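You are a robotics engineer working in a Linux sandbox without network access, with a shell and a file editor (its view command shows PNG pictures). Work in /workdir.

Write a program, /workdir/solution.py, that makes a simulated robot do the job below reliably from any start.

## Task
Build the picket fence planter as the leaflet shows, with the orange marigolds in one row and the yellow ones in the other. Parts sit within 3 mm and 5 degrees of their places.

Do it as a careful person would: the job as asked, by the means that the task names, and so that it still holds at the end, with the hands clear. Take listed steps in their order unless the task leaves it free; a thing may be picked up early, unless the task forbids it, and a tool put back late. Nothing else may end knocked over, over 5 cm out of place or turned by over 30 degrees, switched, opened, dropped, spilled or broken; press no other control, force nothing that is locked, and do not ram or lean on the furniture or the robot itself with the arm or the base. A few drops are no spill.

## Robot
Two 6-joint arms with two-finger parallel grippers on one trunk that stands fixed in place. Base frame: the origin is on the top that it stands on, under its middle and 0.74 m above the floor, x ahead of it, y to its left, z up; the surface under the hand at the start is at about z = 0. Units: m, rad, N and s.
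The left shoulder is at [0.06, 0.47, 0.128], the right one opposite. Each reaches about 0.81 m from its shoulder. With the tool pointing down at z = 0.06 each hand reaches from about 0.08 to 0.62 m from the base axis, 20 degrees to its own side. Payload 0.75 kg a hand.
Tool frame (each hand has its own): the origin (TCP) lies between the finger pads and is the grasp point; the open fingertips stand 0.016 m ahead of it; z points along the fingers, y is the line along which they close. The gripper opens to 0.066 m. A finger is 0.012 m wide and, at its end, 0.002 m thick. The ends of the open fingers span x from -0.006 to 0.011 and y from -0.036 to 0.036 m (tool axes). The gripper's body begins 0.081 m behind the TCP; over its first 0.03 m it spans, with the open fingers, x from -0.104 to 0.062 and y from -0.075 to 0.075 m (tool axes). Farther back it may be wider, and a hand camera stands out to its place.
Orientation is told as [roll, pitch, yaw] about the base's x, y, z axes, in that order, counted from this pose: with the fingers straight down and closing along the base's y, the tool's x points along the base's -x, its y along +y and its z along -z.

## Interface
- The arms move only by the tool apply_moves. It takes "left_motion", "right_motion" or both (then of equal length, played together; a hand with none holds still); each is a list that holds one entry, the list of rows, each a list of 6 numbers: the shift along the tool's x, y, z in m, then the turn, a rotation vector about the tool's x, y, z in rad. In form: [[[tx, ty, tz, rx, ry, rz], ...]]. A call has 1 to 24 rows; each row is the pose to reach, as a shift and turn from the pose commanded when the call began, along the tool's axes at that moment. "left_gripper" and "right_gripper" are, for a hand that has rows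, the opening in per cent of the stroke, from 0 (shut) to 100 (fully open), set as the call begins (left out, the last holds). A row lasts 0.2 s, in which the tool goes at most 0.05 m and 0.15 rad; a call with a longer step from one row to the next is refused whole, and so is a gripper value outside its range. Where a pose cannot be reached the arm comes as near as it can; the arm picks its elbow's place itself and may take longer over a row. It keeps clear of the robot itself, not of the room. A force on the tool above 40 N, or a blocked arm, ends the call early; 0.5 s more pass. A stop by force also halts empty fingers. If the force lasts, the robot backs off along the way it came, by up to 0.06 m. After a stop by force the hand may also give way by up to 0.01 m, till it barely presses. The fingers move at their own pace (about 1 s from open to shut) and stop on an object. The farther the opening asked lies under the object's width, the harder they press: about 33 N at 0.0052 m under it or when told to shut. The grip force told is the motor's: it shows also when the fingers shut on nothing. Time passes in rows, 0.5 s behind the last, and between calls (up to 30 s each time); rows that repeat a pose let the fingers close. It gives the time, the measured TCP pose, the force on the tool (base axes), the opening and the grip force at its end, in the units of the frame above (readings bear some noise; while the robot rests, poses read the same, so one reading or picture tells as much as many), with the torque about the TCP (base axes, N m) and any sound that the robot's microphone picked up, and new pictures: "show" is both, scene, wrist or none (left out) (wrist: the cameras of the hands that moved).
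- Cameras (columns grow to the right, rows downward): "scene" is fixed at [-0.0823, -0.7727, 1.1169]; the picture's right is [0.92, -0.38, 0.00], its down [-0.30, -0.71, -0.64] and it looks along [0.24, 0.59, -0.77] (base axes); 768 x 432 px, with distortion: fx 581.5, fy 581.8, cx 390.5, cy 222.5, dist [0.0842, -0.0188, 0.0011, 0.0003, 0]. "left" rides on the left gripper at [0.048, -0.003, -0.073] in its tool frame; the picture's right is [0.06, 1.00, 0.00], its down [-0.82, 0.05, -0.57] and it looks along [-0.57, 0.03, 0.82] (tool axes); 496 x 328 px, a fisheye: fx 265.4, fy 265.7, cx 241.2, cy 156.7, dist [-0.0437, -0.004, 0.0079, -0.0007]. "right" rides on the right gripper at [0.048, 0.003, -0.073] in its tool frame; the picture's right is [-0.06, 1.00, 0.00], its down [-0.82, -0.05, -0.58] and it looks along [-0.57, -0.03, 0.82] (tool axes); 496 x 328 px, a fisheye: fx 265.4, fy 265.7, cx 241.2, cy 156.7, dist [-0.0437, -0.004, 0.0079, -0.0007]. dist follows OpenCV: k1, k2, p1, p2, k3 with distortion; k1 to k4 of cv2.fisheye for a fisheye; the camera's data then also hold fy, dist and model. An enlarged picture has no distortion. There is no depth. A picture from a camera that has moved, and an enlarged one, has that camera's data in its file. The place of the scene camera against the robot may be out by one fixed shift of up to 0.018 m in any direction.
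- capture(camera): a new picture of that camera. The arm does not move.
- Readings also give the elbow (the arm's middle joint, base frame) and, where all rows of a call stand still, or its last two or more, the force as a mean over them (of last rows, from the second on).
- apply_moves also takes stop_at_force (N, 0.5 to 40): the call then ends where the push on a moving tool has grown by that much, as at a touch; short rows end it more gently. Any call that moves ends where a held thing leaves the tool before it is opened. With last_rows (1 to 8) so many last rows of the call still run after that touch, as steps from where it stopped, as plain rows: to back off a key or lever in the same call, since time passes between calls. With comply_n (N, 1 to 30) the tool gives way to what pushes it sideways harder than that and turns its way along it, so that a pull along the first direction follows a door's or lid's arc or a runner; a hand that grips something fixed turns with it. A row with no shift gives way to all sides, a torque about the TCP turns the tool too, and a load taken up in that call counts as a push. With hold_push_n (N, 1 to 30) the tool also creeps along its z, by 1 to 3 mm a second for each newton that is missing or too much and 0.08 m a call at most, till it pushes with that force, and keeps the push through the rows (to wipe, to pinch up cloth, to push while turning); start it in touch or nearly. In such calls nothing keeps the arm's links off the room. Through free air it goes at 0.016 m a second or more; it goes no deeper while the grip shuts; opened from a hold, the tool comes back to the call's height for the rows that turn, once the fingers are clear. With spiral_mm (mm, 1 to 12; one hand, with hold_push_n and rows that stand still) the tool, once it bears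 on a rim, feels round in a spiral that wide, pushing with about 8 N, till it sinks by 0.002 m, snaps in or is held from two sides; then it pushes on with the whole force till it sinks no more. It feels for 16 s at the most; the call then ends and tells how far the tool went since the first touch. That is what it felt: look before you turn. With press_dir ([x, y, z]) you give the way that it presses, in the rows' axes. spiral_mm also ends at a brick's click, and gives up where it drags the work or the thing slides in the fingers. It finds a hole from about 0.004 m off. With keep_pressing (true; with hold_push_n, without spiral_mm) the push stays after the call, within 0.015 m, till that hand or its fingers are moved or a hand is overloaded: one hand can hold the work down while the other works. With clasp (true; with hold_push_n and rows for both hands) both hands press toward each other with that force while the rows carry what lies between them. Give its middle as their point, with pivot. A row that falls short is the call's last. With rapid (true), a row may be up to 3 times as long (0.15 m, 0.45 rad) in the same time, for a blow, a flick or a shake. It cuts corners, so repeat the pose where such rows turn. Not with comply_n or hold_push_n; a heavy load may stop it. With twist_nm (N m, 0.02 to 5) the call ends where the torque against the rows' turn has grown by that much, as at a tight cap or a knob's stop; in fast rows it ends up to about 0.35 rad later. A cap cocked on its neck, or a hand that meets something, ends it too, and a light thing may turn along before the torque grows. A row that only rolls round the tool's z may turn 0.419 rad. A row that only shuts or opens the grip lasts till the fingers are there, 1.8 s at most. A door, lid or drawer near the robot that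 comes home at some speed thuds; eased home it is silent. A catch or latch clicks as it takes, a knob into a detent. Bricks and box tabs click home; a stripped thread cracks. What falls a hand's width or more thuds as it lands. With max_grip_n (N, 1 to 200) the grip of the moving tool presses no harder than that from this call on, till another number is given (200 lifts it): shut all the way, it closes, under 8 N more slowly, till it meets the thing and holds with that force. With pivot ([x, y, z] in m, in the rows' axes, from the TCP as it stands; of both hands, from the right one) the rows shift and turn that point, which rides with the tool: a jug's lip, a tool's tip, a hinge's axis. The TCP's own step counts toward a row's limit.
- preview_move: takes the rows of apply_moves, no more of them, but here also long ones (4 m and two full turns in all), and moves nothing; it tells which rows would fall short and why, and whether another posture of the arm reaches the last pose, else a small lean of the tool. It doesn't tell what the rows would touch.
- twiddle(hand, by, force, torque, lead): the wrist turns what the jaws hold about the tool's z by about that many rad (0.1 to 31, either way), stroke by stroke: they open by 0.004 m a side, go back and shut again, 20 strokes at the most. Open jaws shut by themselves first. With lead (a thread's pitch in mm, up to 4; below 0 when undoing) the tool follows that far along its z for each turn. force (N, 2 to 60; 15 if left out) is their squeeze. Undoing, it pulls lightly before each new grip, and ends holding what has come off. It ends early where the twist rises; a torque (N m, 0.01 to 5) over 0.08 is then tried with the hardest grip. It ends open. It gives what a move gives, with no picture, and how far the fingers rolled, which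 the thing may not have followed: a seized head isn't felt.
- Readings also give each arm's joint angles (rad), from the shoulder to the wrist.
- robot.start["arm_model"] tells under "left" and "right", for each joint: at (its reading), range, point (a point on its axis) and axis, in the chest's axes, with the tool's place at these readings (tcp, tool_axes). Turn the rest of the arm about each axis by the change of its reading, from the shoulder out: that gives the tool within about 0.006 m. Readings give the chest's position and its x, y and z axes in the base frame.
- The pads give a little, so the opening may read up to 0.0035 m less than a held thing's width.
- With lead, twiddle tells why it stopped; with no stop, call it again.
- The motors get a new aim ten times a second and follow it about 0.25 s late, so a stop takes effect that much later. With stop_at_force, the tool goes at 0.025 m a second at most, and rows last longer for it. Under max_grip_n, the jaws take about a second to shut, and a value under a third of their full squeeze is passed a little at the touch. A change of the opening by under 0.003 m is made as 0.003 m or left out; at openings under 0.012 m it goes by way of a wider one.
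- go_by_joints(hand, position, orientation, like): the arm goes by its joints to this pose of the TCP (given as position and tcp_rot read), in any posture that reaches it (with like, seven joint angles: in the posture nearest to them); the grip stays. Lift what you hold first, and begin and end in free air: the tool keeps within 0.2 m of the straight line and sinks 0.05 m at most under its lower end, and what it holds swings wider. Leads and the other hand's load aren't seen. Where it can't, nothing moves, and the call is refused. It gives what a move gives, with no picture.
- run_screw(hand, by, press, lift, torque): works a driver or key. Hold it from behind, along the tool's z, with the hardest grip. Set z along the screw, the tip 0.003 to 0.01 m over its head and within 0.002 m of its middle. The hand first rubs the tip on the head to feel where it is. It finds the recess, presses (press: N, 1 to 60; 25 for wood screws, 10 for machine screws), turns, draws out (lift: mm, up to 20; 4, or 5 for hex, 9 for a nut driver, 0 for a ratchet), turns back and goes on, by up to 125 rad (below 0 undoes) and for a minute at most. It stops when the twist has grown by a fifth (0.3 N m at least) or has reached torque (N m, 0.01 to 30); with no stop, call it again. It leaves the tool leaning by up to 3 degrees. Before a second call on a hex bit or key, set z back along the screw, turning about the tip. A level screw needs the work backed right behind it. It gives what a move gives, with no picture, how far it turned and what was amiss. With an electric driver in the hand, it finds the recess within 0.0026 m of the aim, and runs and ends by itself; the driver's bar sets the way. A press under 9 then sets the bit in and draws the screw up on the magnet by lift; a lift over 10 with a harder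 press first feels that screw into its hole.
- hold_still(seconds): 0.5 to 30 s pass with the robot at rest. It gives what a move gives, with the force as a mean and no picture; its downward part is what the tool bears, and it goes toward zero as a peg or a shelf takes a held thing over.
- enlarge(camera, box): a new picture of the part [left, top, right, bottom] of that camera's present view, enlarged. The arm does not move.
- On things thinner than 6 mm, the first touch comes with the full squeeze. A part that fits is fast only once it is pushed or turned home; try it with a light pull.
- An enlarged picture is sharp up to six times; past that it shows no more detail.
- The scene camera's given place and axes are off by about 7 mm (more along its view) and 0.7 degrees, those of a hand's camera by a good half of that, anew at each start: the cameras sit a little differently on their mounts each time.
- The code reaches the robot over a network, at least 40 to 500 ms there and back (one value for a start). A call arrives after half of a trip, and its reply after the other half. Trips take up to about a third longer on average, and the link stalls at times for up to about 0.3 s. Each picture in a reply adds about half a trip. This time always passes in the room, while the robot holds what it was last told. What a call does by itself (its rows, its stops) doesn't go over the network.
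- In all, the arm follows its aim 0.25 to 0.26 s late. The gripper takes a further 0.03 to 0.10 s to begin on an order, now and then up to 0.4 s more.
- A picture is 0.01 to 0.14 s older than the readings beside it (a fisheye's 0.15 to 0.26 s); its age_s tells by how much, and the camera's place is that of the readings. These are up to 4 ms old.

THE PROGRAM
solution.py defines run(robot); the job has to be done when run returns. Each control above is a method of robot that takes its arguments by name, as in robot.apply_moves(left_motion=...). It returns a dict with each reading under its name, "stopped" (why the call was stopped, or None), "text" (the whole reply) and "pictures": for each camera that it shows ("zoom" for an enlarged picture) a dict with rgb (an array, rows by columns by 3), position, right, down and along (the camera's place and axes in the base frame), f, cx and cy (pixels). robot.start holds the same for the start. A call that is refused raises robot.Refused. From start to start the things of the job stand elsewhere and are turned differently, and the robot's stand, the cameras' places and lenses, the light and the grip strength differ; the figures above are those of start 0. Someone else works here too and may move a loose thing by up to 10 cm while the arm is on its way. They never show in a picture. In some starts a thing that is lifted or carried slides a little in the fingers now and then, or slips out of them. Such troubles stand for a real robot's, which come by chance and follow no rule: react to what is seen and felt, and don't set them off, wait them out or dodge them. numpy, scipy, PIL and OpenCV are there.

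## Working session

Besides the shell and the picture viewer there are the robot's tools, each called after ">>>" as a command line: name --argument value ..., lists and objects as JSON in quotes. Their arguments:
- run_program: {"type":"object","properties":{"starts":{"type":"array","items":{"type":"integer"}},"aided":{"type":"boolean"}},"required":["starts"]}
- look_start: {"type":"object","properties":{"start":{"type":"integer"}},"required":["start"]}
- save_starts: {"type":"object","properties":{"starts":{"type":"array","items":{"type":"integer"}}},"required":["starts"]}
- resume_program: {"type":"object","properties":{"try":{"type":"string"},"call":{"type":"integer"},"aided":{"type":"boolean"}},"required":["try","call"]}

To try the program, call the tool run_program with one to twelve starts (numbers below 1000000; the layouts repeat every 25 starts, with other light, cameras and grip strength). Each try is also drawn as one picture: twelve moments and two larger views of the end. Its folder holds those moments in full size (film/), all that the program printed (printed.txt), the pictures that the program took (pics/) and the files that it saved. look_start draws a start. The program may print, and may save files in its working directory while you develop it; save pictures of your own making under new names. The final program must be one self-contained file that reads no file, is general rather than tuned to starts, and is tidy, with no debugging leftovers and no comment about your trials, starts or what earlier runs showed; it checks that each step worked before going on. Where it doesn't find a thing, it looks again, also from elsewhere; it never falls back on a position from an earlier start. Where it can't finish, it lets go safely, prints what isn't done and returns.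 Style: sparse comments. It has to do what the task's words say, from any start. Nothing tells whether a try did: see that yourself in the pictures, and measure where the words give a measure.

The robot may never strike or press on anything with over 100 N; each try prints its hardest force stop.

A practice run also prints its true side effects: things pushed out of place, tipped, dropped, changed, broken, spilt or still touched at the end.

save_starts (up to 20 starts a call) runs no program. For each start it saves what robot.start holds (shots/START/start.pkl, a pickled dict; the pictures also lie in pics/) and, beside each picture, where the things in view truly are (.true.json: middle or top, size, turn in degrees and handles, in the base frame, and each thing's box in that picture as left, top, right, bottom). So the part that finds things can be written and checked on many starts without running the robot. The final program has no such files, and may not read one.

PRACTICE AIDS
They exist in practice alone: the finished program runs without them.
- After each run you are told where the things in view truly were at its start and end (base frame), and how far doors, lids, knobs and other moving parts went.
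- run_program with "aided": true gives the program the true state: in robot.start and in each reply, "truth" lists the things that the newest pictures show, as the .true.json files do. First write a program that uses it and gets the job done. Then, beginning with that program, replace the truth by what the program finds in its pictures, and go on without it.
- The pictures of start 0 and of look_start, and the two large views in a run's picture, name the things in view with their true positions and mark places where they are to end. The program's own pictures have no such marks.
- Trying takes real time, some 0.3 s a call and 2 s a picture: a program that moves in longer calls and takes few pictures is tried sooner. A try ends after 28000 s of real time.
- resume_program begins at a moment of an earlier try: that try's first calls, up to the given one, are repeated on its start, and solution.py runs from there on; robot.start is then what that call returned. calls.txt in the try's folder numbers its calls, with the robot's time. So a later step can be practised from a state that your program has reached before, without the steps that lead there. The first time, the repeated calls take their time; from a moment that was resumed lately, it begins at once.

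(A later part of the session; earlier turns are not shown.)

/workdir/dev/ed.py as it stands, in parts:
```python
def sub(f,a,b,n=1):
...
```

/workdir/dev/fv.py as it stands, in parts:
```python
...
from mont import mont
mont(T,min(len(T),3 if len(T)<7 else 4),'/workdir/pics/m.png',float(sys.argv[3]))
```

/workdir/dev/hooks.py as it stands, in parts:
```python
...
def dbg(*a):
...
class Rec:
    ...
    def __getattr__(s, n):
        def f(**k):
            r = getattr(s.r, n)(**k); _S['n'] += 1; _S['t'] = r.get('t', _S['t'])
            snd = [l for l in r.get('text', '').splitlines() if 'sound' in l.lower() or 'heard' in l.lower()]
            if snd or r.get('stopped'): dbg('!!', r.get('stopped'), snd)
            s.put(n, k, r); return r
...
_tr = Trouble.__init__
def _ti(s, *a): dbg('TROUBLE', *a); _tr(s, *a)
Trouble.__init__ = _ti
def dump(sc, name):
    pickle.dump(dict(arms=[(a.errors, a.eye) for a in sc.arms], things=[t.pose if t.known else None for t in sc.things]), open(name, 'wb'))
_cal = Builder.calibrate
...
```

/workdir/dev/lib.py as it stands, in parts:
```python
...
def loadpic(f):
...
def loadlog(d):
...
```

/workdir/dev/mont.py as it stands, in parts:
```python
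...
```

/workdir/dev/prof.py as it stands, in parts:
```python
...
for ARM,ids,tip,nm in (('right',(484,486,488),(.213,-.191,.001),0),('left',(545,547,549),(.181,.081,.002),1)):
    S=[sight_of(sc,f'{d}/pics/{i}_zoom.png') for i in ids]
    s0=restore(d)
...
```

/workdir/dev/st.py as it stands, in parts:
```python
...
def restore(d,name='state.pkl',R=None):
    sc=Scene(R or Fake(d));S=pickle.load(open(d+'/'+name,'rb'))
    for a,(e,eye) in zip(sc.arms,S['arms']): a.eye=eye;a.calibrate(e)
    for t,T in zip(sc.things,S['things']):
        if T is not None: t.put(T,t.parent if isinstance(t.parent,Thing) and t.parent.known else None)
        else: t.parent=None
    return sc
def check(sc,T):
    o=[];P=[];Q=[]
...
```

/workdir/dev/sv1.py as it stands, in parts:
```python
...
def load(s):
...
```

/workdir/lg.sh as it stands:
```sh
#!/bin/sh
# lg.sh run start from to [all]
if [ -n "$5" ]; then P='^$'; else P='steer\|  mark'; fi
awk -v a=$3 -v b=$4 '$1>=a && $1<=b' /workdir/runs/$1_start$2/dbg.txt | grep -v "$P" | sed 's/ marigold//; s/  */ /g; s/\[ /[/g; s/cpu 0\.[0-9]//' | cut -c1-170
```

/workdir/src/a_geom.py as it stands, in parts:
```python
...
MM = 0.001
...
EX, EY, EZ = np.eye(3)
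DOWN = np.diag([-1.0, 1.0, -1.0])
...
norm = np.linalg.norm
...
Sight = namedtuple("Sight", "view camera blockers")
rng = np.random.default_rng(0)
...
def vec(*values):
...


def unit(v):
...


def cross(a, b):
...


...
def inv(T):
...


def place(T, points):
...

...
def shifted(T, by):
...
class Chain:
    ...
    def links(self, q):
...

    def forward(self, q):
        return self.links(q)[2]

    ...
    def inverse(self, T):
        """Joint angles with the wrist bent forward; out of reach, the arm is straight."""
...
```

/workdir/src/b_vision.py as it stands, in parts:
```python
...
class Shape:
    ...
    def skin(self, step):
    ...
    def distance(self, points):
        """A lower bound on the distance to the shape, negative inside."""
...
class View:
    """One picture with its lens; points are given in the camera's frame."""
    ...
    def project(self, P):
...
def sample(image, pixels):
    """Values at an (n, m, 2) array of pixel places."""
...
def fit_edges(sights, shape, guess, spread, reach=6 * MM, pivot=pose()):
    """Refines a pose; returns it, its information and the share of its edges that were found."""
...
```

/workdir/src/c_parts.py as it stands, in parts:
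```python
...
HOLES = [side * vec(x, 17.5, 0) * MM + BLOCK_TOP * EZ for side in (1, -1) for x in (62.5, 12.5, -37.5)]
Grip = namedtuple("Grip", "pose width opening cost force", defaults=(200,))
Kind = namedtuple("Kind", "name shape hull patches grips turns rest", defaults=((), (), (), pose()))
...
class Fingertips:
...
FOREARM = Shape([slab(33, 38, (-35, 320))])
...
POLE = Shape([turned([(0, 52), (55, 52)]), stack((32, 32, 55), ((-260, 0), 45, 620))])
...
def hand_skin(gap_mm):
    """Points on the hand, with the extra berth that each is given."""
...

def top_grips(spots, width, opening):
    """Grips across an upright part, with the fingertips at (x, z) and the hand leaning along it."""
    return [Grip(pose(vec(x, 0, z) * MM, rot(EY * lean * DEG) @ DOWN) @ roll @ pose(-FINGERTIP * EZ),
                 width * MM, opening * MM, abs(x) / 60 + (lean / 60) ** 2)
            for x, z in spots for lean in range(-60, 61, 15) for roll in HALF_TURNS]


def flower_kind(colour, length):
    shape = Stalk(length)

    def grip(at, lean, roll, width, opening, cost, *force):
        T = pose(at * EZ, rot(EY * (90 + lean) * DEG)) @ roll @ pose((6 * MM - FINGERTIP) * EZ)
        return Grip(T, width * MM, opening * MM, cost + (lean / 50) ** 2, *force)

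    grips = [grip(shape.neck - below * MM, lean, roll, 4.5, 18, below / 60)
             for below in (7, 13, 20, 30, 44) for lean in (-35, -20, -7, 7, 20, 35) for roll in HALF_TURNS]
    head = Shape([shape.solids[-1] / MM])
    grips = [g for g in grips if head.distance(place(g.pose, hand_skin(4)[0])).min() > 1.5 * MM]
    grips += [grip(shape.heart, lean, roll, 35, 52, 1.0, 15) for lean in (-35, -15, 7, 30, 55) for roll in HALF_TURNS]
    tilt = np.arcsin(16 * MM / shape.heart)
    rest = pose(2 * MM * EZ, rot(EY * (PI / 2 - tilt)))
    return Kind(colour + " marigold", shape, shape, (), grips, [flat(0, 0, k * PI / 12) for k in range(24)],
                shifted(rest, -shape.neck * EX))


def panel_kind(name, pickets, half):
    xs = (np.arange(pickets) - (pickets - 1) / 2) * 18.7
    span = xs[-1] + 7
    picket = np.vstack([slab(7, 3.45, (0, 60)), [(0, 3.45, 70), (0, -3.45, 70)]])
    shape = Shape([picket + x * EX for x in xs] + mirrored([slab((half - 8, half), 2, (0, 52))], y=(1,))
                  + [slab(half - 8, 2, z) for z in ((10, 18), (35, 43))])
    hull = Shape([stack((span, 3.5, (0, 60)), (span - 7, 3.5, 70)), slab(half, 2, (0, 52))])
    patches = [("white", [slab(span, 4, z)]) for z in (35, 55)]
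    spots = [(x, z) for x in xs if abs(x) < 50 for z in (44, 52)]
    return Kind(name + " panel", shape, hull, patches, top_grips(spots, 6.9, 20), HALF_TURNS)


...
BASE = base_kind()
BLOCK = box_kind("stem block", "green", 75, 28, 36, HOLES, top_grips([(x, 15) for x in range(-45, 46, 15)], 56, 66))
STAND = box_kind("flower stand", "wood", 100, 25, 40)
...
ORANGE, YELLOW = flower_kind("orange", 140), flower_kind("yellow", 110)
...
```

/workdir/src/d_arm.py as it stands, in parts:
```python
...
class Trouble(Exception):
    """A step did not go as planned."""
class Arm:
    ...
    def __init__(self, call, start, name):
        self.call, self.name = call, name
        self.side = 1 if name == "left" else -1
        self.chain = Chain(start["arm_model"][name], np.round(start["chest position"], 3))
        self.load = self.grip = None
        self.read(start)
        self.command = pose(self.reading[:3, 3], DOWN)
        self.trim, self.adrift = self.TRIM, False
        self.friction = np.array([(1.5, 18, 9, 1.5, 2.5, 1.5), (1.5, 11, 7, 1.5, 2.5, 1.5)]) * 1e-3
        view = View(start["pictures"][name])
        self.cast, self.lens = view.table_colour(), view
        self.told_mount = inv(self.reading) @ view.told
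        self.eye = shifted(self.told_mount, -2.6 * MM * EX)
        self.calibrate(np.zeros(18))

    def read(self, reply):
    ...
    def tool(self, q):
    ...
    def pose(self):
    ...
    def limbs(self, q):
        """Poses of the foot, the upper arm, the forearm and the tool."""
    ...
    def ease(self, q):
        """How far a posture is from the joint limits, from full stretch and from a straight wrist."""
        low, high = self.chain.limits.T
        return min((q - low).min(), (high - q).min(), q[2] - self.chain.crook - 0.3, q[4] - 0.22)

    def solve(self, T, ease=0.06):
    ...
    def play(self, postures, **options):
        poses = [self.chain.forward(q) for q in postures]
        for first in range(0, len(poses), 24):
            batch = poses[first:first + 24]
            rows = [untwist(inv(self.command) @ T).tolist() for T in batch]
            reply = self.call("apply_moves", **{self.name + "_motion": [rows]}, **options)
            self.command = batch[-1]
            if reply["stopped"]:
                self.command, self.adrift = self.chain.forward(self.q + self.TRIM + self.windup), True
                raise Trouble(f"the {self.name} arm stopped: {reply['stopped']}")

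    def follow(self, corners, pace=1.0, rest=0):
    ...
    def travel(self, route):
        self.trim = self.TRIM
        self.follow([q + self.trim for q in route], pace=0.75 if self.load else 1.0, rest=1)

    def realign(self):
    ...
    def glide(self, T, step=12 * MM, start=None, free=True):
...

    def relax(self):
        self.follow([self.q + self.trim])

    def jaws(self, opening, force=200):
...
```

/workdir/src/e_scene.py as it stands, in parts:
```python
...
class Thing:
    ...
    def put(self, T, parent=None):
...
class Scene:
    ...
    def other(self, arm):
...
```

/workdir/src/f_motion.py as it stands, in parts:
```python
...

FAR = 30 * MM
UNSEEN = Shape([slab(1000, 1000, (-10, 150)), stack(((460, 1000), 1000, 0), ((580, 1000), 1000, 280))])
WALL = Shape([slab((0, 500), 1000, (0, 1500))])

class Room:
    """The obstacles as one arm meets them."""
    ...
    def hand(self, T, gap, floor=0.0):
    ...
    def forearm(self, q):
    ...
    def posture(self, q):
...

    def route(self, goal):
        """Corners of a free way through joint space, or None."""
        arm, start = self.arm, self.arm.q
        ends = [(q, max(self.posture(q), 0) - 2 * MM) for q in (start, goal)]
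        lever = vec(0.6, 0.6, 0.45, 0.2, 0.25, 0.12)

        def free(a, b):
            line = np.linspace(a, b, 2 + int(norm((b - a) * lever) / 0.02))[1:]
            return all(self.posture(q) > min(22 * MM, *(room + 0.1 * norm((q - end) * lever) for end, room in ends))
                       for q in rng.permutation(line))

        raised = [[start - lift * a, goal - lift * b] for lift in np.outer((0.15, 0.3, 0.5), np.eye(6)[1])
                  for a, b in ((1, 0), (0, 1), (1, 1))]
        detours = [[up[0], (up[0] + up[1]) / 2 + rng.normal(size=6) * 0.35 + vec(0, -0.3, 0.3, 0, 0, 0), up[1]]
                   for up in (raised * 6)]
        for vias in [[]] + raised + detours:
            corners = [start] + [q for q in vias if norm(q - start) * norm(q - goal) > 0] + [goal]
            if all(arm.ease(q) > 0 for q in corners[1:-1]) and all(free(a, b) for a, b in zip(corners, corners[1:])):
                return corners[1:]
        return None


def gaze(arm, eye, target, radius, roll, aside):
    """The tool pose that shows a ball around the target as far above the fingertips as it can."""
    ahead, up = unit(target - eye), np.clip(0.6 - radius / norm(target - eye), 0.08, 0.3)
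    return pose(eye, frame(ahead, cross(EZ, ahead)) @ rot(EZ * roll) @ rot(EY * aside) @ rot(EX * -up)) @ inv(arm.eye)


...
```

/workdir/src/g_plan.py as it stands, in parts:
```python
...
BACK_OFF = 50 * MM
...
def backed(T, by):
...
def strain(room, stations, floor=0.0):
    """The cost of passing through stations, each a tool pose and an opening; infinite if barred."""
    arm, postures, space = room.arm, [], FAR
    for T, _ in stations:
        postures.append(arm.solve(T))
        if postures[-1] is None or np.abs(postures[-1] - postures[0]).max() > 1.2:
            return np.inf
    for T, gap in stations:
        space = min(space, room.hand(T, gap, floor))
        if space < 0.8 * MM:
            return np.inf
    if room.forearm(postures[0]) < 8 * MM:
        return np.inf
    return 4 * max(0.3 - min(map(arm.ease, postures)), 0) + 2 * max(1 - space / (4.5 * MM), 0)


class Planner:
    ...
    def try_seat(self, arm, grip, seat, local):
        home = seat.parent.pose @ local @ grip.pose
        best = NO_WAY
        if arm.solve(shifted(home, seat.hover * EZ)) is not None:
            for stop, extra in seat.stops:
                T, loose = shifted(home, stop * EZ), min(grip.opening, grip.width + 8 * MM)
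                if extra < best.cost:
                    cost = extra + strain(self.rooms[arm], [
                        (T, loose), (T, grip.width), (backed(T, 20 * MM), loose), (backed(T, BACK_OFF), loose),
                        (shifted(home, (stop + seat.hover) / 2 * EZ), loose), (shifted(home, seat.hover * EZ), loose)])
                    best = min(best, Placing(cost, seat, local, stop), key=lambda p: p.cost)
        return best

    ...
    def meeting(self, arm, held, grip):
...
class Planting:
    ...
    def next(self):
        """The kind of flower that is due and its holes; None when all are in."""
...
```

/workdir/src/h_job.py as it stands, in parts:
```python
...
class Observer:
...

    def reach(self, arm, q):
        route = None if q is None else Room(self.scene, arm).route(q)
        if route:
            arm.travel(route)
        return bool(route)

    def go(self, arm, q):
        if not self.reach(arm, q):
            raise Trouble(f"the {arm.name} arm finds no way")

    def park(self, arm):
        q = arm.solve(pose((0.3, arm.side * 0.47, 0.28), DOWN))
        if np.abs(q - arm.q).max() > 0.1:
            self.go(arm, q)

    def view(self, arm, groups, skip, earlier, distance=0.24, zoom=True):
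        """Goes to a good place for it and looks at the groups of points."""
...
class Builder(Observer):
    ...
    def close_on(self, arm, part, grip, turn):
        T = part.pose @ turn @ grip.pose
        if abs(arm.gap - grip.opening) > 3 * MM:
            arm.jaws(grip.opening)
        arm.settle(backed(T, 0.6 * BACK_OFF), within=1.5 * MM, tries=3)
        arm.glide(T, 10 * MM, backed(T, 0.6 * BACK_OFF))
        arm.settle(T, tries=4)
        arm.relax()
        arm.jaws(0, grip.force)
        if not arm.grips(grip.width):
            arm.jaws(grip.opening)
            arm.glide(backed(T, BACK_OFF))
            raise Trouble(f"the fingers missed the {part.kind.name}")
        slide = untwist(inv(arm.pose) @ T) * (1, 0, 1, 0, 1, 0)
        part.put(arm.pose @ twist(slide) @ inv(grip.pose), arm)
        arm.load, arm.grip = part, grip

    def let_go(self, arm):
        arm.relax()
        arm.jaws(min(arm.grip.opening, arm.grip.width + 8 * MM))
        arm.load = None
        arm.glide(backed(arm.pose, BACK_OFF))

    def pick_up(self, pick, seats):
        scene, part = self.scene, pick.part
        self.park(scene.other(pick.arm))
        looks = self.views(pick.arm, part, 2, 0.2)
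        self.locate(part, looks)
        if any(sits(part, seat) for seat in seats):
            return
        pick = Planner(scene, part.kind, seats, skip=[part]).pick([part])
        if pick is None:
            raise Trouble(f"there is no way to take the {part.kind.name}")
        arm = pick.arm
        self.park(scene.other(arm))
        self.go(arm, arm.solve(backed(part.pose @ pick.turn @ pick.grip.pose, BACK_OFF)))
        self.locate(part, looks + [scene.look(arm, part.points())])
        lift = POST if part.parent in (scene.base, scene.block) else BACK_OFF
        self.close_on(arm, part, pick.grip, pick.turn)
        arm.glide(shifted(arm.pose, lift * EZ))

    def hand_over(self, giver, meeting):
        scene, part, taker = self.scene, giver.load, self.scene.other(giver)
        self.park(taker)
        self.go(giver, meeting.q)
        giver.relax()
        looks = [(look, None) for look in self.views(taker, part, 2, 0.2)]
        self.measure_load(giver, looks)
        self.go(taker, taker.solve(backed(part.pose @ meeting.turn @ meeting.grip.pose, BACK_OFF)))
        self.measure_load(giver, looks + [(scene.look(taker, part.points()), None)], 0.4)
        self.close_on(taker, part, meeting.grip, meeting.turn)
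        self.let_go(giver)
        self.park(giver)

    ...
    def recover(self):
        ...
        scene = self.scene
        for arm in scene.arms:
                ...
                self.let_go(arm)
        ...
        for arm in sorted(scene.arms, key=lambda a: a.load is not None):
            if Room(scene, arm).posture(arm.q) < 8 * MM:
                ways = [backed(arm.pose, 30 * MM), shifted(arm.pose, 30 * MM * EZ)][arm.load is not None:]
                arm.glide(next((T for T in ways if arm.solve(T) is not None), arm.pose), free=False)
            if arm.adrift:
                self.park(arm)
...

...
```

```bash
cd /workdir/dev && cat > prof2.py <<'E'
from st import *
d='/workdir/runs/015_start2'
sc=restore(d)
def sight_of(sc,f):
    p=loadpic(f);v=View(p)
    for a in sc.arms:
        q=a.chain.inverse(v.told@inv(a.told_mount))
        if a.name==ARM: return Sight(v,a.tool(q)@a.eye,[])
out=[]
for ARM,ids,tip in (('left',(586,589,591),(.521,.233,.004)),('left',(652,654,657),(.149,.267,.003))):
    S=[sight_of(sc,f'{d}/pics/{i}_zoom.png') for i in ids]
    fl=min(sc.flowers,key=lambda f:norm(f.pose[:3,3]-tip))
    fit=fit_edges(S,YELLOW.shape,fl.pose,(4*MM,.05),10*MM)
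    T=fit.pose;print(fit.share,T[:3,3],T[:3,2])
    for s in S:
        z=np.arange(-6,116,.15)*MM;r=np.arange(-21,21,.15)*MM
        ax=T[:3,3]+z[:,None]*T[:3,2]
        side=unit(cross(T[:3,2],T[:3,3]-s.camera[:3,3]))
        P=ax[None]+r[:,None,None]*side
        im=sample(s.view.smooth,s.view.project(place(inv(s.camera),P)))[...,::-1]
        im=np.clip(im*1.3,0,255).astype(np.uint8).copy()
        va=np.degrees(np.arcsin(unit(s.camera[:3,3]-place(T,.095*EZ))@T[:3,2]))
        cv2.putText(im,'%.0f deg'%va,(10,60),0,.6,(255,255,255))
        for k in range(0,111,10): x=int((k+6)/.15);cv2.line(im,(x,0),(x,15),(255,255,255),1);cv2.putText(im,str(k),(x+3,14),0,.4,(255,255,255))
        for zz,rr,_,_ in YELLOW.shape.rings:
            for sg in (1,-1): cv2.circle(im,(int((zz/MM+6)/.15),int((sg*rr/MM+21)/.15)),1,(0,0,255),-1)
        out.append(im)
cv2.imwrite('/workdir/pics/m.png',np.hstack([np.vstack(out[:3]),np.vstack(out[3:])]))
E
python prof2.py
```

```text
Traceback (most recent call last):
  File "/workdir/dev/prof2.py", line 11, in <module>
    S=[sight_of(sc,f'{d}/pics/{i}_zoom.png') for i in ids]
       ~~~~~~~~^^^^^^^^^^^^^^^^^^^^^^^^^^^^^
  File "/workdir/dev/prof2.py", line 5, in sight_of
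    p=loadpic(f);v=View(p)
  File "/workdir/dev/lib.py", line 8, in loadpic
    p=json.load(open(f[:-4]+'.json')); p={k:(np.array(v) if isinstance(v,list) else v) for k,v in p.items()}
                ~~~~^^^^^^^^^^^^^^^^
FileNotFoundError: [Errno 2] No such file or directory: '/workdir/runs/015_start2/pics/589_zoom.json'
```

View /workdir/pics/m.png

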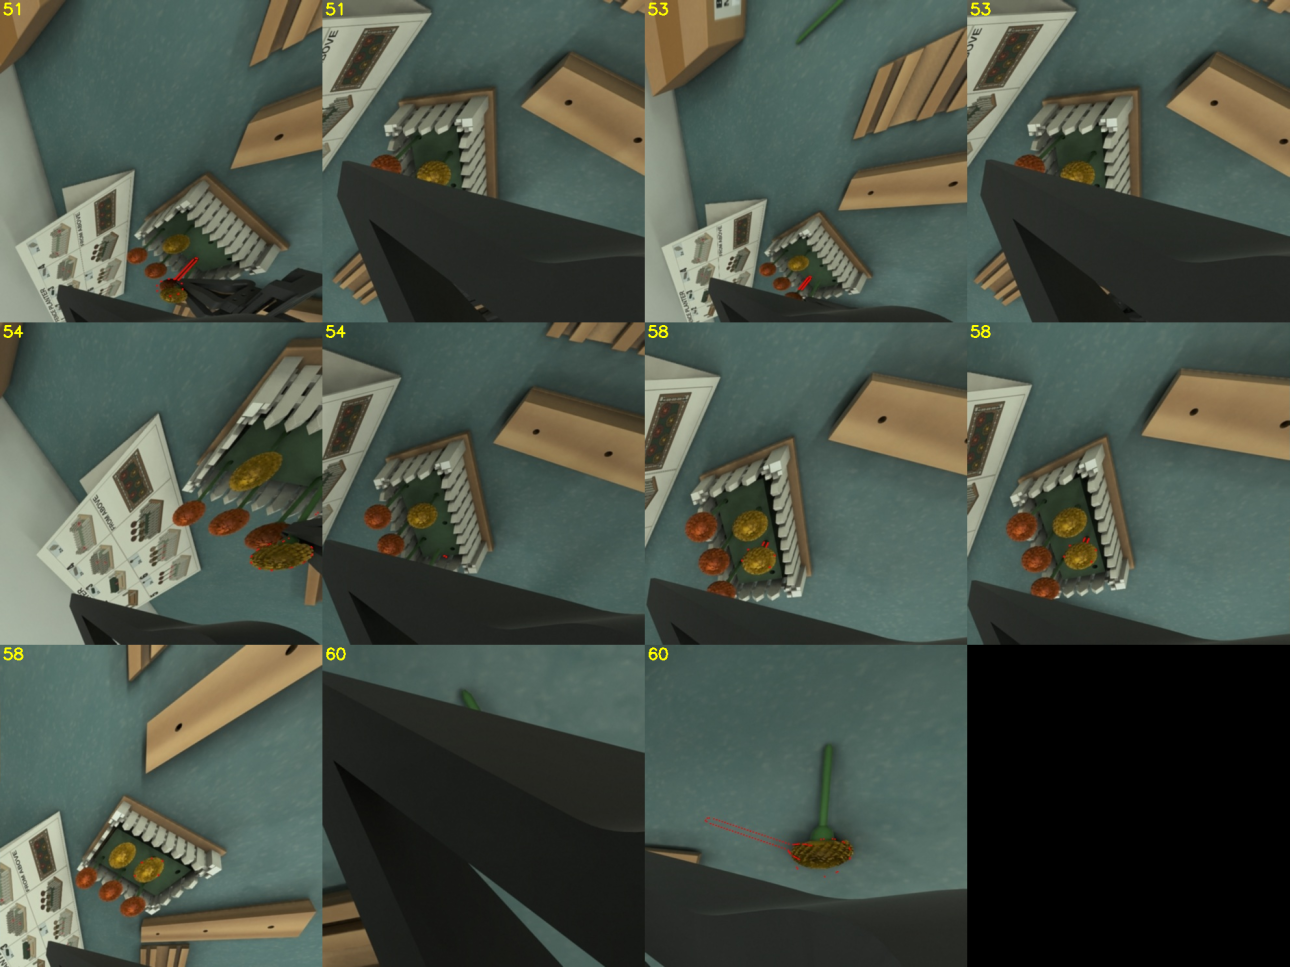

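```bash
cd /workdir; for s in 2 0 4 5; do ls runs/015_start$s/pics | grep png | tail -4 | tr '\n' ' '; ls runs/015_start$s/pics | grep -c png; done; ./lg.sh 015 4 850 1100 | grep "locate\|pick" | cut -c1-130
```

```text
911_right.png 913_right.png 917_zoom.png 920_zoom.png 184
878_zoom.png 900_zoom.png 902_zoom.png 904_zoom.png 145
715_zoom.png 737_zoom.png 739_zoom.png 745_zoom.png 130
686_zoom.png 704_zoom.png 706_zoom.png 713_zoom.png 120
 862 c547 pick -> right yellow cost 0.98 tip[6. 0. 62.] z[0.94 0. -0.34] x[0.3 0. 0.9] w5 at [553. -366. 3.] cpu 1.8
 880 c553 locate yellow OK sh 0.95 n 204 last 0.97/92 tries 2 [-0.2 1.4 -0.3 2.2 -5.1 0. ] fit043.jpg
 880 c553 pick -> right yellow cost 0.98 tip[6. 0. 62.] z[0.94 0. -0.34] x[0.3 0. 0.9] w5 at [553. -367. 3.] cpu 1.2
 886 c555 locate yellow OK sh 0.79 n 298 last 0.92/94 tries 2 [-0.3 0.8 0.1 0.3 -0.4 -0. ] fit044.jpg
 949 c601 pick -> left yellow cost 1.72 tip[6. 0. 63.] z[0.99 0. -0.12] x[-0.1 0. -1. ] w5 at [452. 15. 0.] cpu 2.2
 961 c605 locate yellow OK sh 0.95 n 206 last 0.93/108 tries 2 [-3.2 0.5 -1.4 15.8 20.3 -0. ] fit048.jpg
 961 c605 pick -> left yellow cost 1.63 tip[6. 0. 63.] z[0.99 0. -0.12] x[-0.1 0. -1. ] w5 at [450. 14. 3.] 
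 966 c607 locate yellow OK sh 0.95 n 298 last 0.97/92 tries 2 [-0. -0. 0.1 0.1 -0.2 28.7] fit049.jpg
1026 c655 pick -> right yellow cost 2.03 tip[6. 0. 63.] z[0.99 0. -0.12] x[-0.1 0. -1. ] w5 at [566. -160. 8.] cpu 1.1
1035 c659 locate yellow OK sh 0.68 n 190 last 0.90/78 tries 2 [2.9 1.8 -0.9 -15.1 14. 18.9] fit053.jpg
1035 c659 pick -> right yellow cost 3.91 tip[6. 0. 65.] z[0.99 0. 0.12] x[0.1 0. -1. ] w5 at [565. -161. 5.] cpu 1.0
1040 c661 locate yellow OK sh 0.78 n 276 last 0.93/86 tries 2 [1.3 -3. -1.1 -38.3 -45.3 0. ] fit054.jpg
```

```bash
cd /workdir/dev && ls ../runs/015_start2/pics | grep png | awk -F_ '$1>580 && $1<730' | tr '\n' ' '; cat >> lib.py <<'E'
def picfiles(d):
    """call number -> picture file"""
    calls=[int(l.split()[0]) for l in open(d+'/calls.txt') if l.split()[-1] in('enlarge','capture')]
    F=[f for f in sorted(glob.glob(d+'/pics/*.png'),key=lambda f:int(os.path.basename(f).split('_')[0])) if not os.path.basename(f).startswith('000_')]
    return dict(zip(calls,F))
E
sed -i "s|f'{d}/pics/{i}_zoom.png'|picfiles(d)[i]|" prof2.py; python prof2.py
```

```text
582_zoom.png 584_zoom.png 586_zoom.png 608_zoom.png 610_zoom.png 616_zoom.png 635_zoom.png 637_zoom.png 640_zoom.png 643_zoom.png 645_zoom.png 664_zoom.png 666_zoom.png 673_zoom.png 700_zoom.png 703_zoom.png 708_zoom.png 710_zoom.png 713_zoom.png 0.9061348176757938 [0.5225 0.2336 0.0032] [-0.9482 -0.2843  0.1413]
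0.9126624183337807 [0.15   0.2668 0.0035] [-0.2265 -0.9642  0.138 ]
```

View /workdir/pics/m.png

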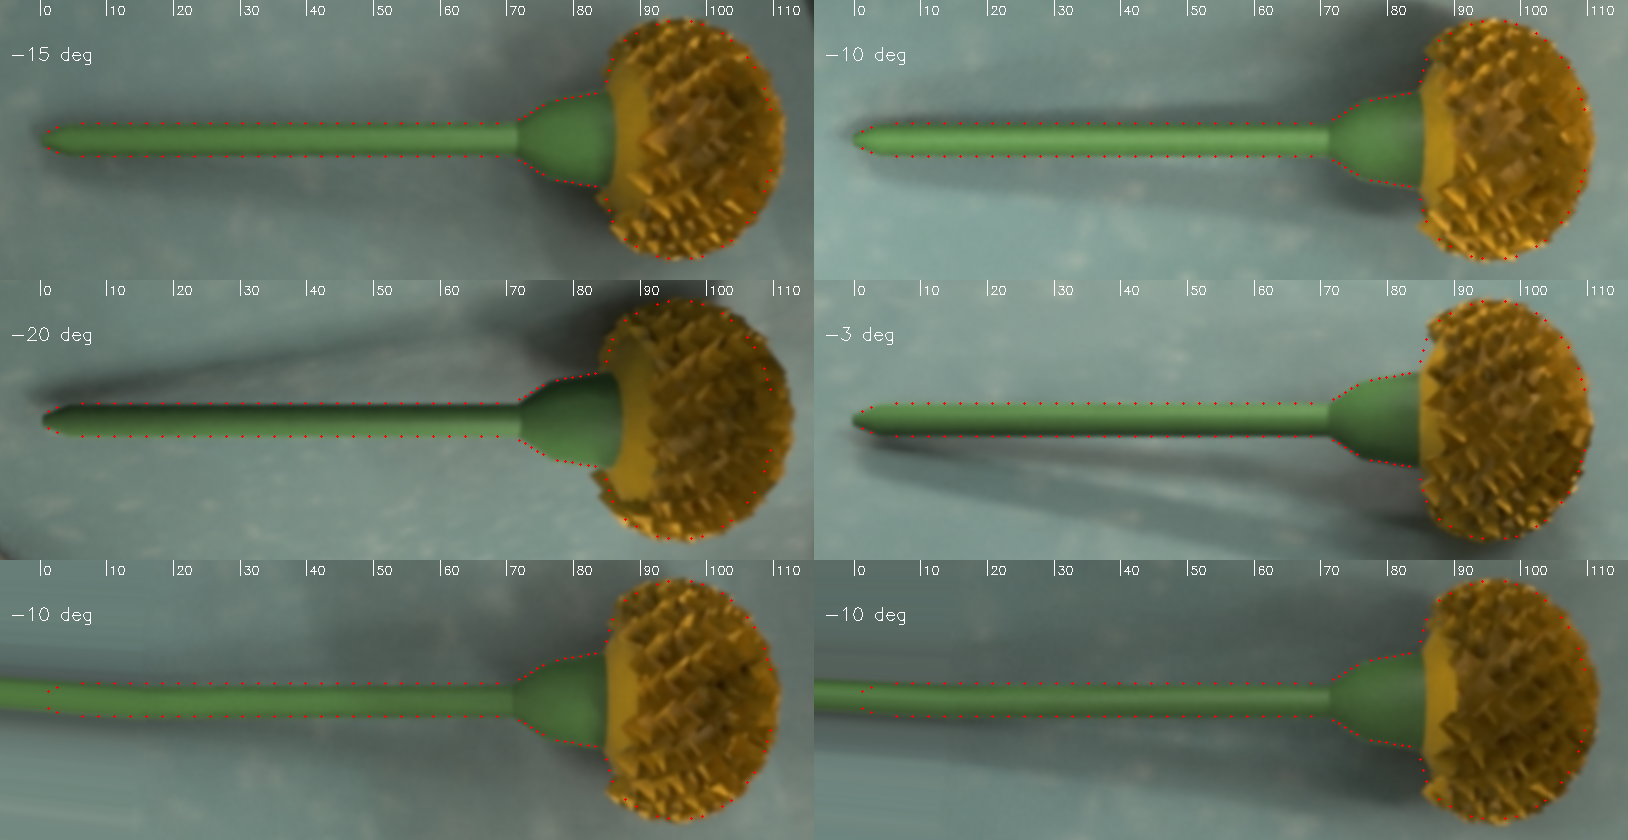

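```bash
cd /workdir/dev; cat > t1.py <<'E'
from st import *
np.set_printoptions(precision=2,suppress=True,linewidth=200)
for s,h,ts in ((5,0,(1053.3,1058.5,1061.4,1063.4)),(4,1,(1093,1098))):
    d='/workdir/runs/015_start%d'%s
    sc=restore(d,'end.pkl');L=[l[2] for l in loadlog(d)[1:] if 'left_position' in l[2]]
    for t in ts:
        r=min(L,key=lambda r:abs(r['t']-t))
        for a in sc.arms:a.read(r)
        a=sc.arms[h];R=Room(sc,a);R2=Room(sc,a,alone=True)
        t0=time.time();p=R.posture(a.q);dt=time.time()-t0
        print(s,r['t'],'post %.1f hand %.1f fore %.1f | alone hand %.1f fore %.1f | other %.1f  ms %.1f'%(p*1e3,R.hand(a.pose,a.gap)*1e3,R.forearm(a.q)*1e3,R2.hand(a.pose,a.gap)*1e3,R2.forearm(a.q)*1e3,Room(sc,sc.other(a)).posture(sc.other(a).q)*1e3,dt*1e3),a.pose[:3,3],a.pose[:3,2],a.chain.links(a.q)[1],sc.other(a).pose[:3,3])
        P=place(a.limbs(a.q)[2],FOREARM.skin(10*MM));H=place(a.pose,hand_skin(12)[0])
        print('   ',[(t.kind.name,round(1e3*t.kind.hull.distance(place(inv(t.pose),P)).min()),round(1e3*t.kind.hull.distance(place(inv(t.pose),H)).min())) for t in sc.things if t.known and t.kind.hull.distance(place(inv(t.pose),np.vstack([P,H]))).min()<.03],'pole',POLE.distance(P).min(),POLE.distance(H).min())
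E
python t1.py; ../lg.sh 015 4 1085 1110
```

```text
5 1053.3 post -5.1 hand -5.1 fore 30.0 | alone hand -5.1 fore 30.0 | other 30.0  ms 13.3 [ 0.29 -0.1   0.09] [ 0.94 -0.04 -0.34] [ 0.1  -0.08  0.16] [ 0.35 -0.13  0.26]
    [('base', 105, 24), ('long panel', 110, 1), ('short panel', 130, 30), ('orange marigold', 160, 25), ('yellow marigold', 126, -5)] pole 0.03697619600487361 0.04424531004192291
5 1058.5 post -5.3 hand 12.4 fore -5.3 | alone hand 12.4 fore -5.3 | other 30.0  ms 1.3 [ 0.24 -0.09  0.11] [ 0.94 -0.04 -0.34] [ 0.05 -0.08  0.18] [ 0.35 -0.13  0.26]
    [('long panel', 137, 14), ('yellow marigold', 166, 21)] pole -0.0005426343311291243 0.017434807766563764
5 1061.4 post -26.7 hand 10.4 fore -26.7 | alone hand 10.4 fore -26.7 | other 30.0  ms 0.9 [ 0.21 -0.09  0.12] [ 0.94 -0.04 -0.34] [ 0.02 -0.08  0.18] [ 0.35 -0.13  0.26]
    [] pole -0.024334410020621335 0.015429204131930514
5 1063.4 post -27.2 hand 10.5 fore -27.2 | alone hand 10.5 fore -27.2 | other 30.0  ms 0.9 [ 0.21 -0.09  0.12] [ 0.94 -0.03 -0.34] [ 0.02 -0.08  0.19] [ 0.35 -0.13  0.26]
    [] pole -0.02660087752403447 0.015541309069504076
4 1093.0 post -9.3 hand -9.3 fore 28.3 | alone hand -9.3 fore 28.3 | other 30.0  ms 12.0 [ 0.36 -0.15  0.1 ] [0.99 0.09 0.11] [ 0.16 -0.16  0.08] [ 0.23 -0.    0.19]
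    [('long panel', 135, 2), ('yellow marigold', 140, -10), ('yellow marigold', 150, 19), ('yellow marigold', 146, 14)] pole 0.10926307287693152 0.10516723913829237
4 1098.2 post 16.5 hand 16.5 fore 21.7 | alone hand 16.5 fore 21.7 | other 30.0  ms 1.3 [ 0.31 -0.15  0.09] [0.99 0.09 0.11] [ 0.11 -0.17  0.07] [ 0.23 -0.    0.19]
    [('long panel', 191, 17), ('yellow marigold', 188, 30)] pole 0.09150351846629139 0.10629615729822
1093 c703 jaws -> right gap 13.0 
1098 c708 TROUBLE the right arm finds no way
1103 c709 TROUBLE the right arm finds no way
1103 c709 cpu 117.720451549
```

```bash
cd /workdir && cat dev/ed.py && cp -r src old/src2 && cat > dev/e1.py <<'E'
from ed import *
sub(A,'''    def forward(self, q):''','''    def overhang(self, q):
        return self.upper * np.sin(q[1] + self.crook) + self.fore * np.sin(q[1] + q[2])

    def forward(self, q):''')
sub(D,'''        """How far a posture is from the joint limits, from full stretch and from a straight wrist."""''','''        """How far a posture is from the joint limits and from the singular ones."""''')
sub(D,'''        return min((q - low).min(), (high - q).min(), q[2] - self.chain.crook - 0.3, q[4] - 0.22)''','''        return min((q - low).min(), (high - q).min(), q[2] - self.chain.crook - 0.3, q[4] - 0.22,
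                   5 * (self.chain.overhang(q) - 0.08))''')
sub(D,'''        self.load = self.grip = None
''','''        self.load = self.grip = self.haven = None
''')
sub(D,'''            if reply["stopped"]:
                self.command, self.adrift = self.chain.forward(self.q + self.TRIM + self.windup), True
                raise Trouble(f"the {self.name} arm stopped: {reply['stopped']}")''','''            if reply["stopped"] or "out of reach" in reply["text"]:
                self.command, self.adrift = self.reading, True
                raise Trouble(f"the {self.name} arm stopped: {reply['stopped'] or 'out of reach'}")''')
sub(D,'''        self.trim = self.TRIM
        self.follow([q + self.trim for q in route], pace=0.75 if self.load else 1.0, rest=1)
''','''        self.trim, self.haven = self.TRIM, None
        self.follow([q + self.trim for q in route], pace=0.75 if self.load else 1.0, rest=1)
        self.haven = self.pose
''')
sub(D,'''    def relax(self):''','''    def withdraw(self, T):
        self.haven = T
        self.glide(T, free=False)

    def relax(self):''')
sub(C,'grip(shape.heart, lean, roll, 35, 52, 1.0, 15)','grip(shape.heart, lean, roll, 29, 50, 1.0, 15)')
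sub(G,'''    if room.forearm(postures[0]) < 8 * MM:''','''    if any(room.forearm(q) < 6 * MM for q in postures):''')
s=open(F).read();a=s.index('    def route(self, goal)');b=s.index('def gaze(')
s=s[:a]+'''    def route(self, goal, effort):
        """Corners of a free way through joint space, or None."""
        arm, start = self.arm, self.arm.q
        ends = [(q, self.posture(q) - 2 * MM) for q in (start, goal)]
        least_ease = min(0, arm.ease(start) - 0.02)

        def length(a, b):
            return norm((b - a) * LEVERS)

        def free(a, b, berth=22 * MM):
            line = rng.permutation(np.linspace(a, b, 2 + int(length(a, b) / berth))[1:])
            return all(arm.ease(q) > least_ease for q in line) and all(
                self.posture(q) > min(berth, *(room + 0.1 * length(q, end) for end, room in ends)) for q in line)

        for lift in np.outer((0, 0.15, 0.3, 0.5), np.eye(6)[1]):
            for vias in ([start - lift], [goal - lift], [start - lift, goal - lift]) if lift.any() else [[]]:
                if all(free(a, b) for a, b in zip([start] + vias, vias + [goal])):
                    return vias + [goal]
        trees = [[[start]], [[goal]]]
        for _ in range(effort):
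            trees.reverse()
            aim = rng.choice([start, goal, (start + goal) / 2]) + rng.normal(size=6) * 0.5 + vec(0, -0.4, 0.1, 0, 0, 0)
            path = min(trees[0], key=lambda p: length(p[-1], aim))
            path = path[:rng.integers(len(path)) + 1] if rng.random() < 0.3 else path
            q = path[-1] + (aim - path[-1]) * min(1, rng.uniform(0.02, 0.2) / length(path[-1], aim))
            if free(path[-1], q, 15 * MM):
                trees[0].append(path + [q])
                rest = min(trees[1], key=lambda p: length(p[-1], q))
                if free(q, rest[-1], 15 * MM):
                    corners = (path + [q] + rest[::-1])[::1 if path[0] is start else -1]
                    for k in range(len(corners) - 2, 0, -1):
                        if free(corners[k - 1], corners[k + 1]):
                            del corners[k]
                    return corners[1:]
        return None


'''+s[b:]
s=s.replace('FAR = 30 * MM\n','FAR = 30 * MM\nLEVERS = vec(0.6, 0.6, 0.45, 0.2, 0.25, 0.12)\n')
open(F,'w').write(s)
sub(H,'''    def reach(self, arm, q):
        route = None if q is None else Room(self.scene, arm).route(q)''','''    def reach(self, arm, q, effort=60):
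        route = None if q is None else Room(self.scene, arm).route(q, effort)''')
sub(H,'''        if not self.reach(arm, q):
            raise Trouble(f"the {arm.name} arm finds no way")

    def park(self, arm):
        q = arm.solve(pose((0.3, arm.side * 0.47, 0.28), DOWN))
        if np.abs(q - arm.q).max() > 0.1:
            self.go(arm, q)
''','''        if not self.reach(arm, q, 1000):
            raise Trouble(f"the {arm.name} arm finds no way")

    def park(self, arm):
        """Takes an arm to its own side, after the other one if that is in the way."""
        other = self.scene.other(arm)
        q, other_q = (a.solve(pose((0.3, a.side * 0.47, 0.28), DOWN)) for a in (arm, other))
        if np.abs(q - arm.q).max() > 0.1 and not self.reach(arm, q):
            self.reach(other, other_q, 300)
            self.go(arm, q)
''')
sub(H,'''            arm.jaws(grip.opening)
            arm.glide(backed(T, BACK_OFF))
''','''            arm.jaws(grip.opening)
''')
sub(H,'''        arm.jaws(min(arm.grip.opening, arm.grip.width + 8 * MM))
        arm.load = None
        arm.glide(backed(arm.pose, BACK_OFF))''','''        arm.jaws(arm.grip.loose)
        arm.load = None
        arm.withdraw(backed(arm.pose, BACK_OFF))''')
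sub(H,'arm.glide(shifted(arm.pose, lift * EZ))','arm.withdraw(shifted(arm.pose, lift * EZ))')
sub(H,'''        self.close_on(taker, part, meeting.grip, meeting.turn)
''','''        self.close_on(taker, part, meeting.grip, meeting.turn)
        taker.haven = None
''')
sub(H,'''            if Room(scene, arm).posture(arm.q) < 8 * MM:
                ways = [backed(arm.pose, 30 * MM), shifted(arm.pose, 30 * MM * EZ)][arm.load is not None:]
                arm.glide(next((T for T in ways if arm.solve(T) is not None), arm.pose), free=False)
''','''            haven, arm.haven = arm.haven, None
            if haven is not None and norm(haven[:3, 3] - arm.pose[:3, 3]) > 8 * MM:
                arm.glide(haven, free=False)
''')
sub(C,'"pose width opening cost force", defaults=(200,)','"pose width loose opening cost force", defaults=(200,)')
sub(C,'def top_grips(spots, width, opening):','def top_grips(spots, gaps):')
sub(C,'width * MM, opening * MM, abs(x)','*vec(*gaps) * MM, abs(x)')
sub(C,'def grip(at, lean, roll, width, opening, cost, *force):','def grip(at, lean, roll, gaps, cost, *force):')
sub(C,'Grip(T, width * MM, opening * MM, cost','Grip(T, *vec(*gaps) * MM, cost')
sub(C,'lean, roll, 4.5, 18, below','lean, roll, (4.5, 12.5, 18), below')
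sub(C,'lean, roll, 29, 50, 1.0, 15)','lean, roll, (29, 42, 50), 1.0, 15)')
sub(C,'top_grips(spots, 6.9, 20)','top_grips(spots, (6.9, 15, 20))')
sub(C,'range(-45, 46, 15)], 56, 66)','range(-45, 46, 15)], (56, 64, 66))')
sub(G,'T, loose = shifted(home, stop * EZ), min(grip.opening, grip.width + 8 * MM)','T, loose = shifted(home, stop * EZ), grip.loose')
# hooks
sub(K,'''def _ti(s, *a): dbg('TROUBLE', *a); _tr(s, *a)''','''def _ti(s, *a):
    dbg('TROUBLE', *a, [f.name for f in traceback.extract_stack()[-6:-1] if f.name not in ('new', 'steer')]); _tr(s, *a)
    if _S['b']: dump(_S['b'].scene, 'tr%d.pkl' % _S['n'])''')
sub(K,'''things=[t.pose if t.known else None for t in sc.things])''','''things=[t.pose if t.known else None for t in sc.things], q=[(a.q, a.gap, a.load and sc.things.index(a.load), a.grip and tuple(a.grip)) for a in sc.arms])''')
sub(K,'''if 'sound' in l.lower() or 'heard' in l.lower()]''','''if any(w in l.lower() for w in ('sound', 'heard', 'leant', 'out of reach', 'touch', 'slip', 'slid'))]''')
sub('/workdir/dev/st.py','''    return sc
''','''    for a,(q,gap,load,grip) in zip(sc.arms,S.get('q',[])):
        a.q,a.gap=q,gap
        if load is not None: a.load=sc.things[load];a.grip=Grip(*grip);a.load.put(a.load.pose,a)
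    return sc
''')
E
cd dev && python e1.py && cat > t1.py <<'E'
from st import *
np.set_printoptions(precision=2,suppress=True,linewidth=200)
for s,h,t in ((5,0,1058.5),(4,1,1098)):
    d='/workdir/runs/015_start%d'%s
    sc=restore(d,'end.pkl');L=[l[2] for l in loadlog(d)[1:] if 'left_position' in l[2]]
    r=min(L,key=lambda r:abs(r['t']-t))
    for a in sc.arms:a.read(r)
    a=sc.arms[h]
    for k in range(5):
        t0=time.time();R=Room(sc,a).route(a.solve(pose((0.3, a.side * 0.47, 0.28), DOWN)),1000);print(s,R and len(R),'%.1f'%(time.time()-t0))
E
python t1.py
```

```text
def sub(f,a,b,n=1):
    f='/workdir/'+f;s=open(f).read();assert a in s,(f,a);open(f,'w').write(s.replace(a,b) if n==0 else s.replace(a,b,n))
def between(f,a,b,new):
    f='/workdir/'+f;s=open(f).read();i=s.index(a);j=s.index(b,i) if b else len(s);open(f,'w').write(s[:i]+new+s[j:])
A,B,C,D,E,F,G,H,K='src/a_geom.py src/b_vision.py src/c_parts.py src/d_arm.py src/e_scene.py src/f_motion.py src/g_plan.py src/h_job.py dev/hooks.py'.split()
5 1053.3 post -5.1 hand -5.1 fore 30.0 | alone hand -5.1 fore 30.0 | other 30.0  ms 14.5 [ 0.29 -0.1   0.09] [ 0.94 -0.04 -0.34] [ 0.1  -0.08  0.16] [ 0.35 -0.13  0.26]
    [('base', 105, 24), ('long panel', 110, 1), ('short panel', 130, 30), ('orange marigold', 160, 25), ('yellow marigold', 126, -5)] pole 0.03697619600487361 0.04424531004192291
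5 1058.5 post -5.3 hand 12.4 fore -5.3 | alone hand 12.4 fore -5.3 | other 30.0  ms 1.4 [ 0.24 -0.09  0.11] [ 0.94 -0.04 -0.34] [ 0.05 -0.08  0.18] [ 0.35 -0.13  0.26]
    [('long panel', 137, 14), ('yellow marigold', 166, 21)] pole -0.0005426343311291243 0.017434807766563764
5 1061.4 post -26.7 hand 10.4 fore -26.7 | alone hand 10.4 fore -26.7 | other 30.0  ms 1.0 [ 0.21 -0.09  0.12] [ 0.94 -0.04 -0.34] [ 0.02 -0.08  0.18] [ 0.35 -0.13  0.26]
    [] pole -0.024334410020621335 0.015429204131930514
5 1063.4 post -27.2 hand 10.5 fore -27.2 | alone hand 10.5 fore -27.2 | other 30.0  ms 1.0 [ 0.21 -0.09  0.12] [ 0.94 -0.03 -0.34] [ 0.02 -0.08  0.19] [ 0.35 -0.13  0.26]
    [] pole -0.02660087752403447 0.015541309069504076
4 1093.0 post -9.3 hand -9.3 fore 28.3 | alone hand -9.3 fore 28.3 | other 30.0  ms 12.7 [ 0.36 -0.15  0.1 ] [0.99 0.09 0.11] [ 0.16 -0.16  0.08] [ 0.23 -0.    0.19]
    [('long panel', 135, 2), ('yellow marigold', 140, -10), ('yellow marigold', 150, 19), ('yellow marigold', 146, 14)] pole 0.10926307287693152 0.10516723913829237
4 1098.2 post 16.5 hand 16.5 fore 21.7 | alone hand 16.5 fore 21.7 | other 30.0  ms 1.4 [ 0.31 -0.15  0.09] [0.99 0.09 0.11] [ 0.11 -0.17  0.07] [ 0.23 -0.    0.19]
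    [('long panel', 191, 17), ('yellow marigold', 188, 30)] pole 0.09150351846629139 0.10629615729822Traceback (most recent call last):
  File "/workdir/dev/e1.py", line 30, in <module>
    s=open(F).read();a=s.index('    def route(self, goal)');b=s.index('def gaze(')
      ~~~~^^^
FileNotFoundError: [Errno 2] No such file or directory: 'src/f_motion.py'
```

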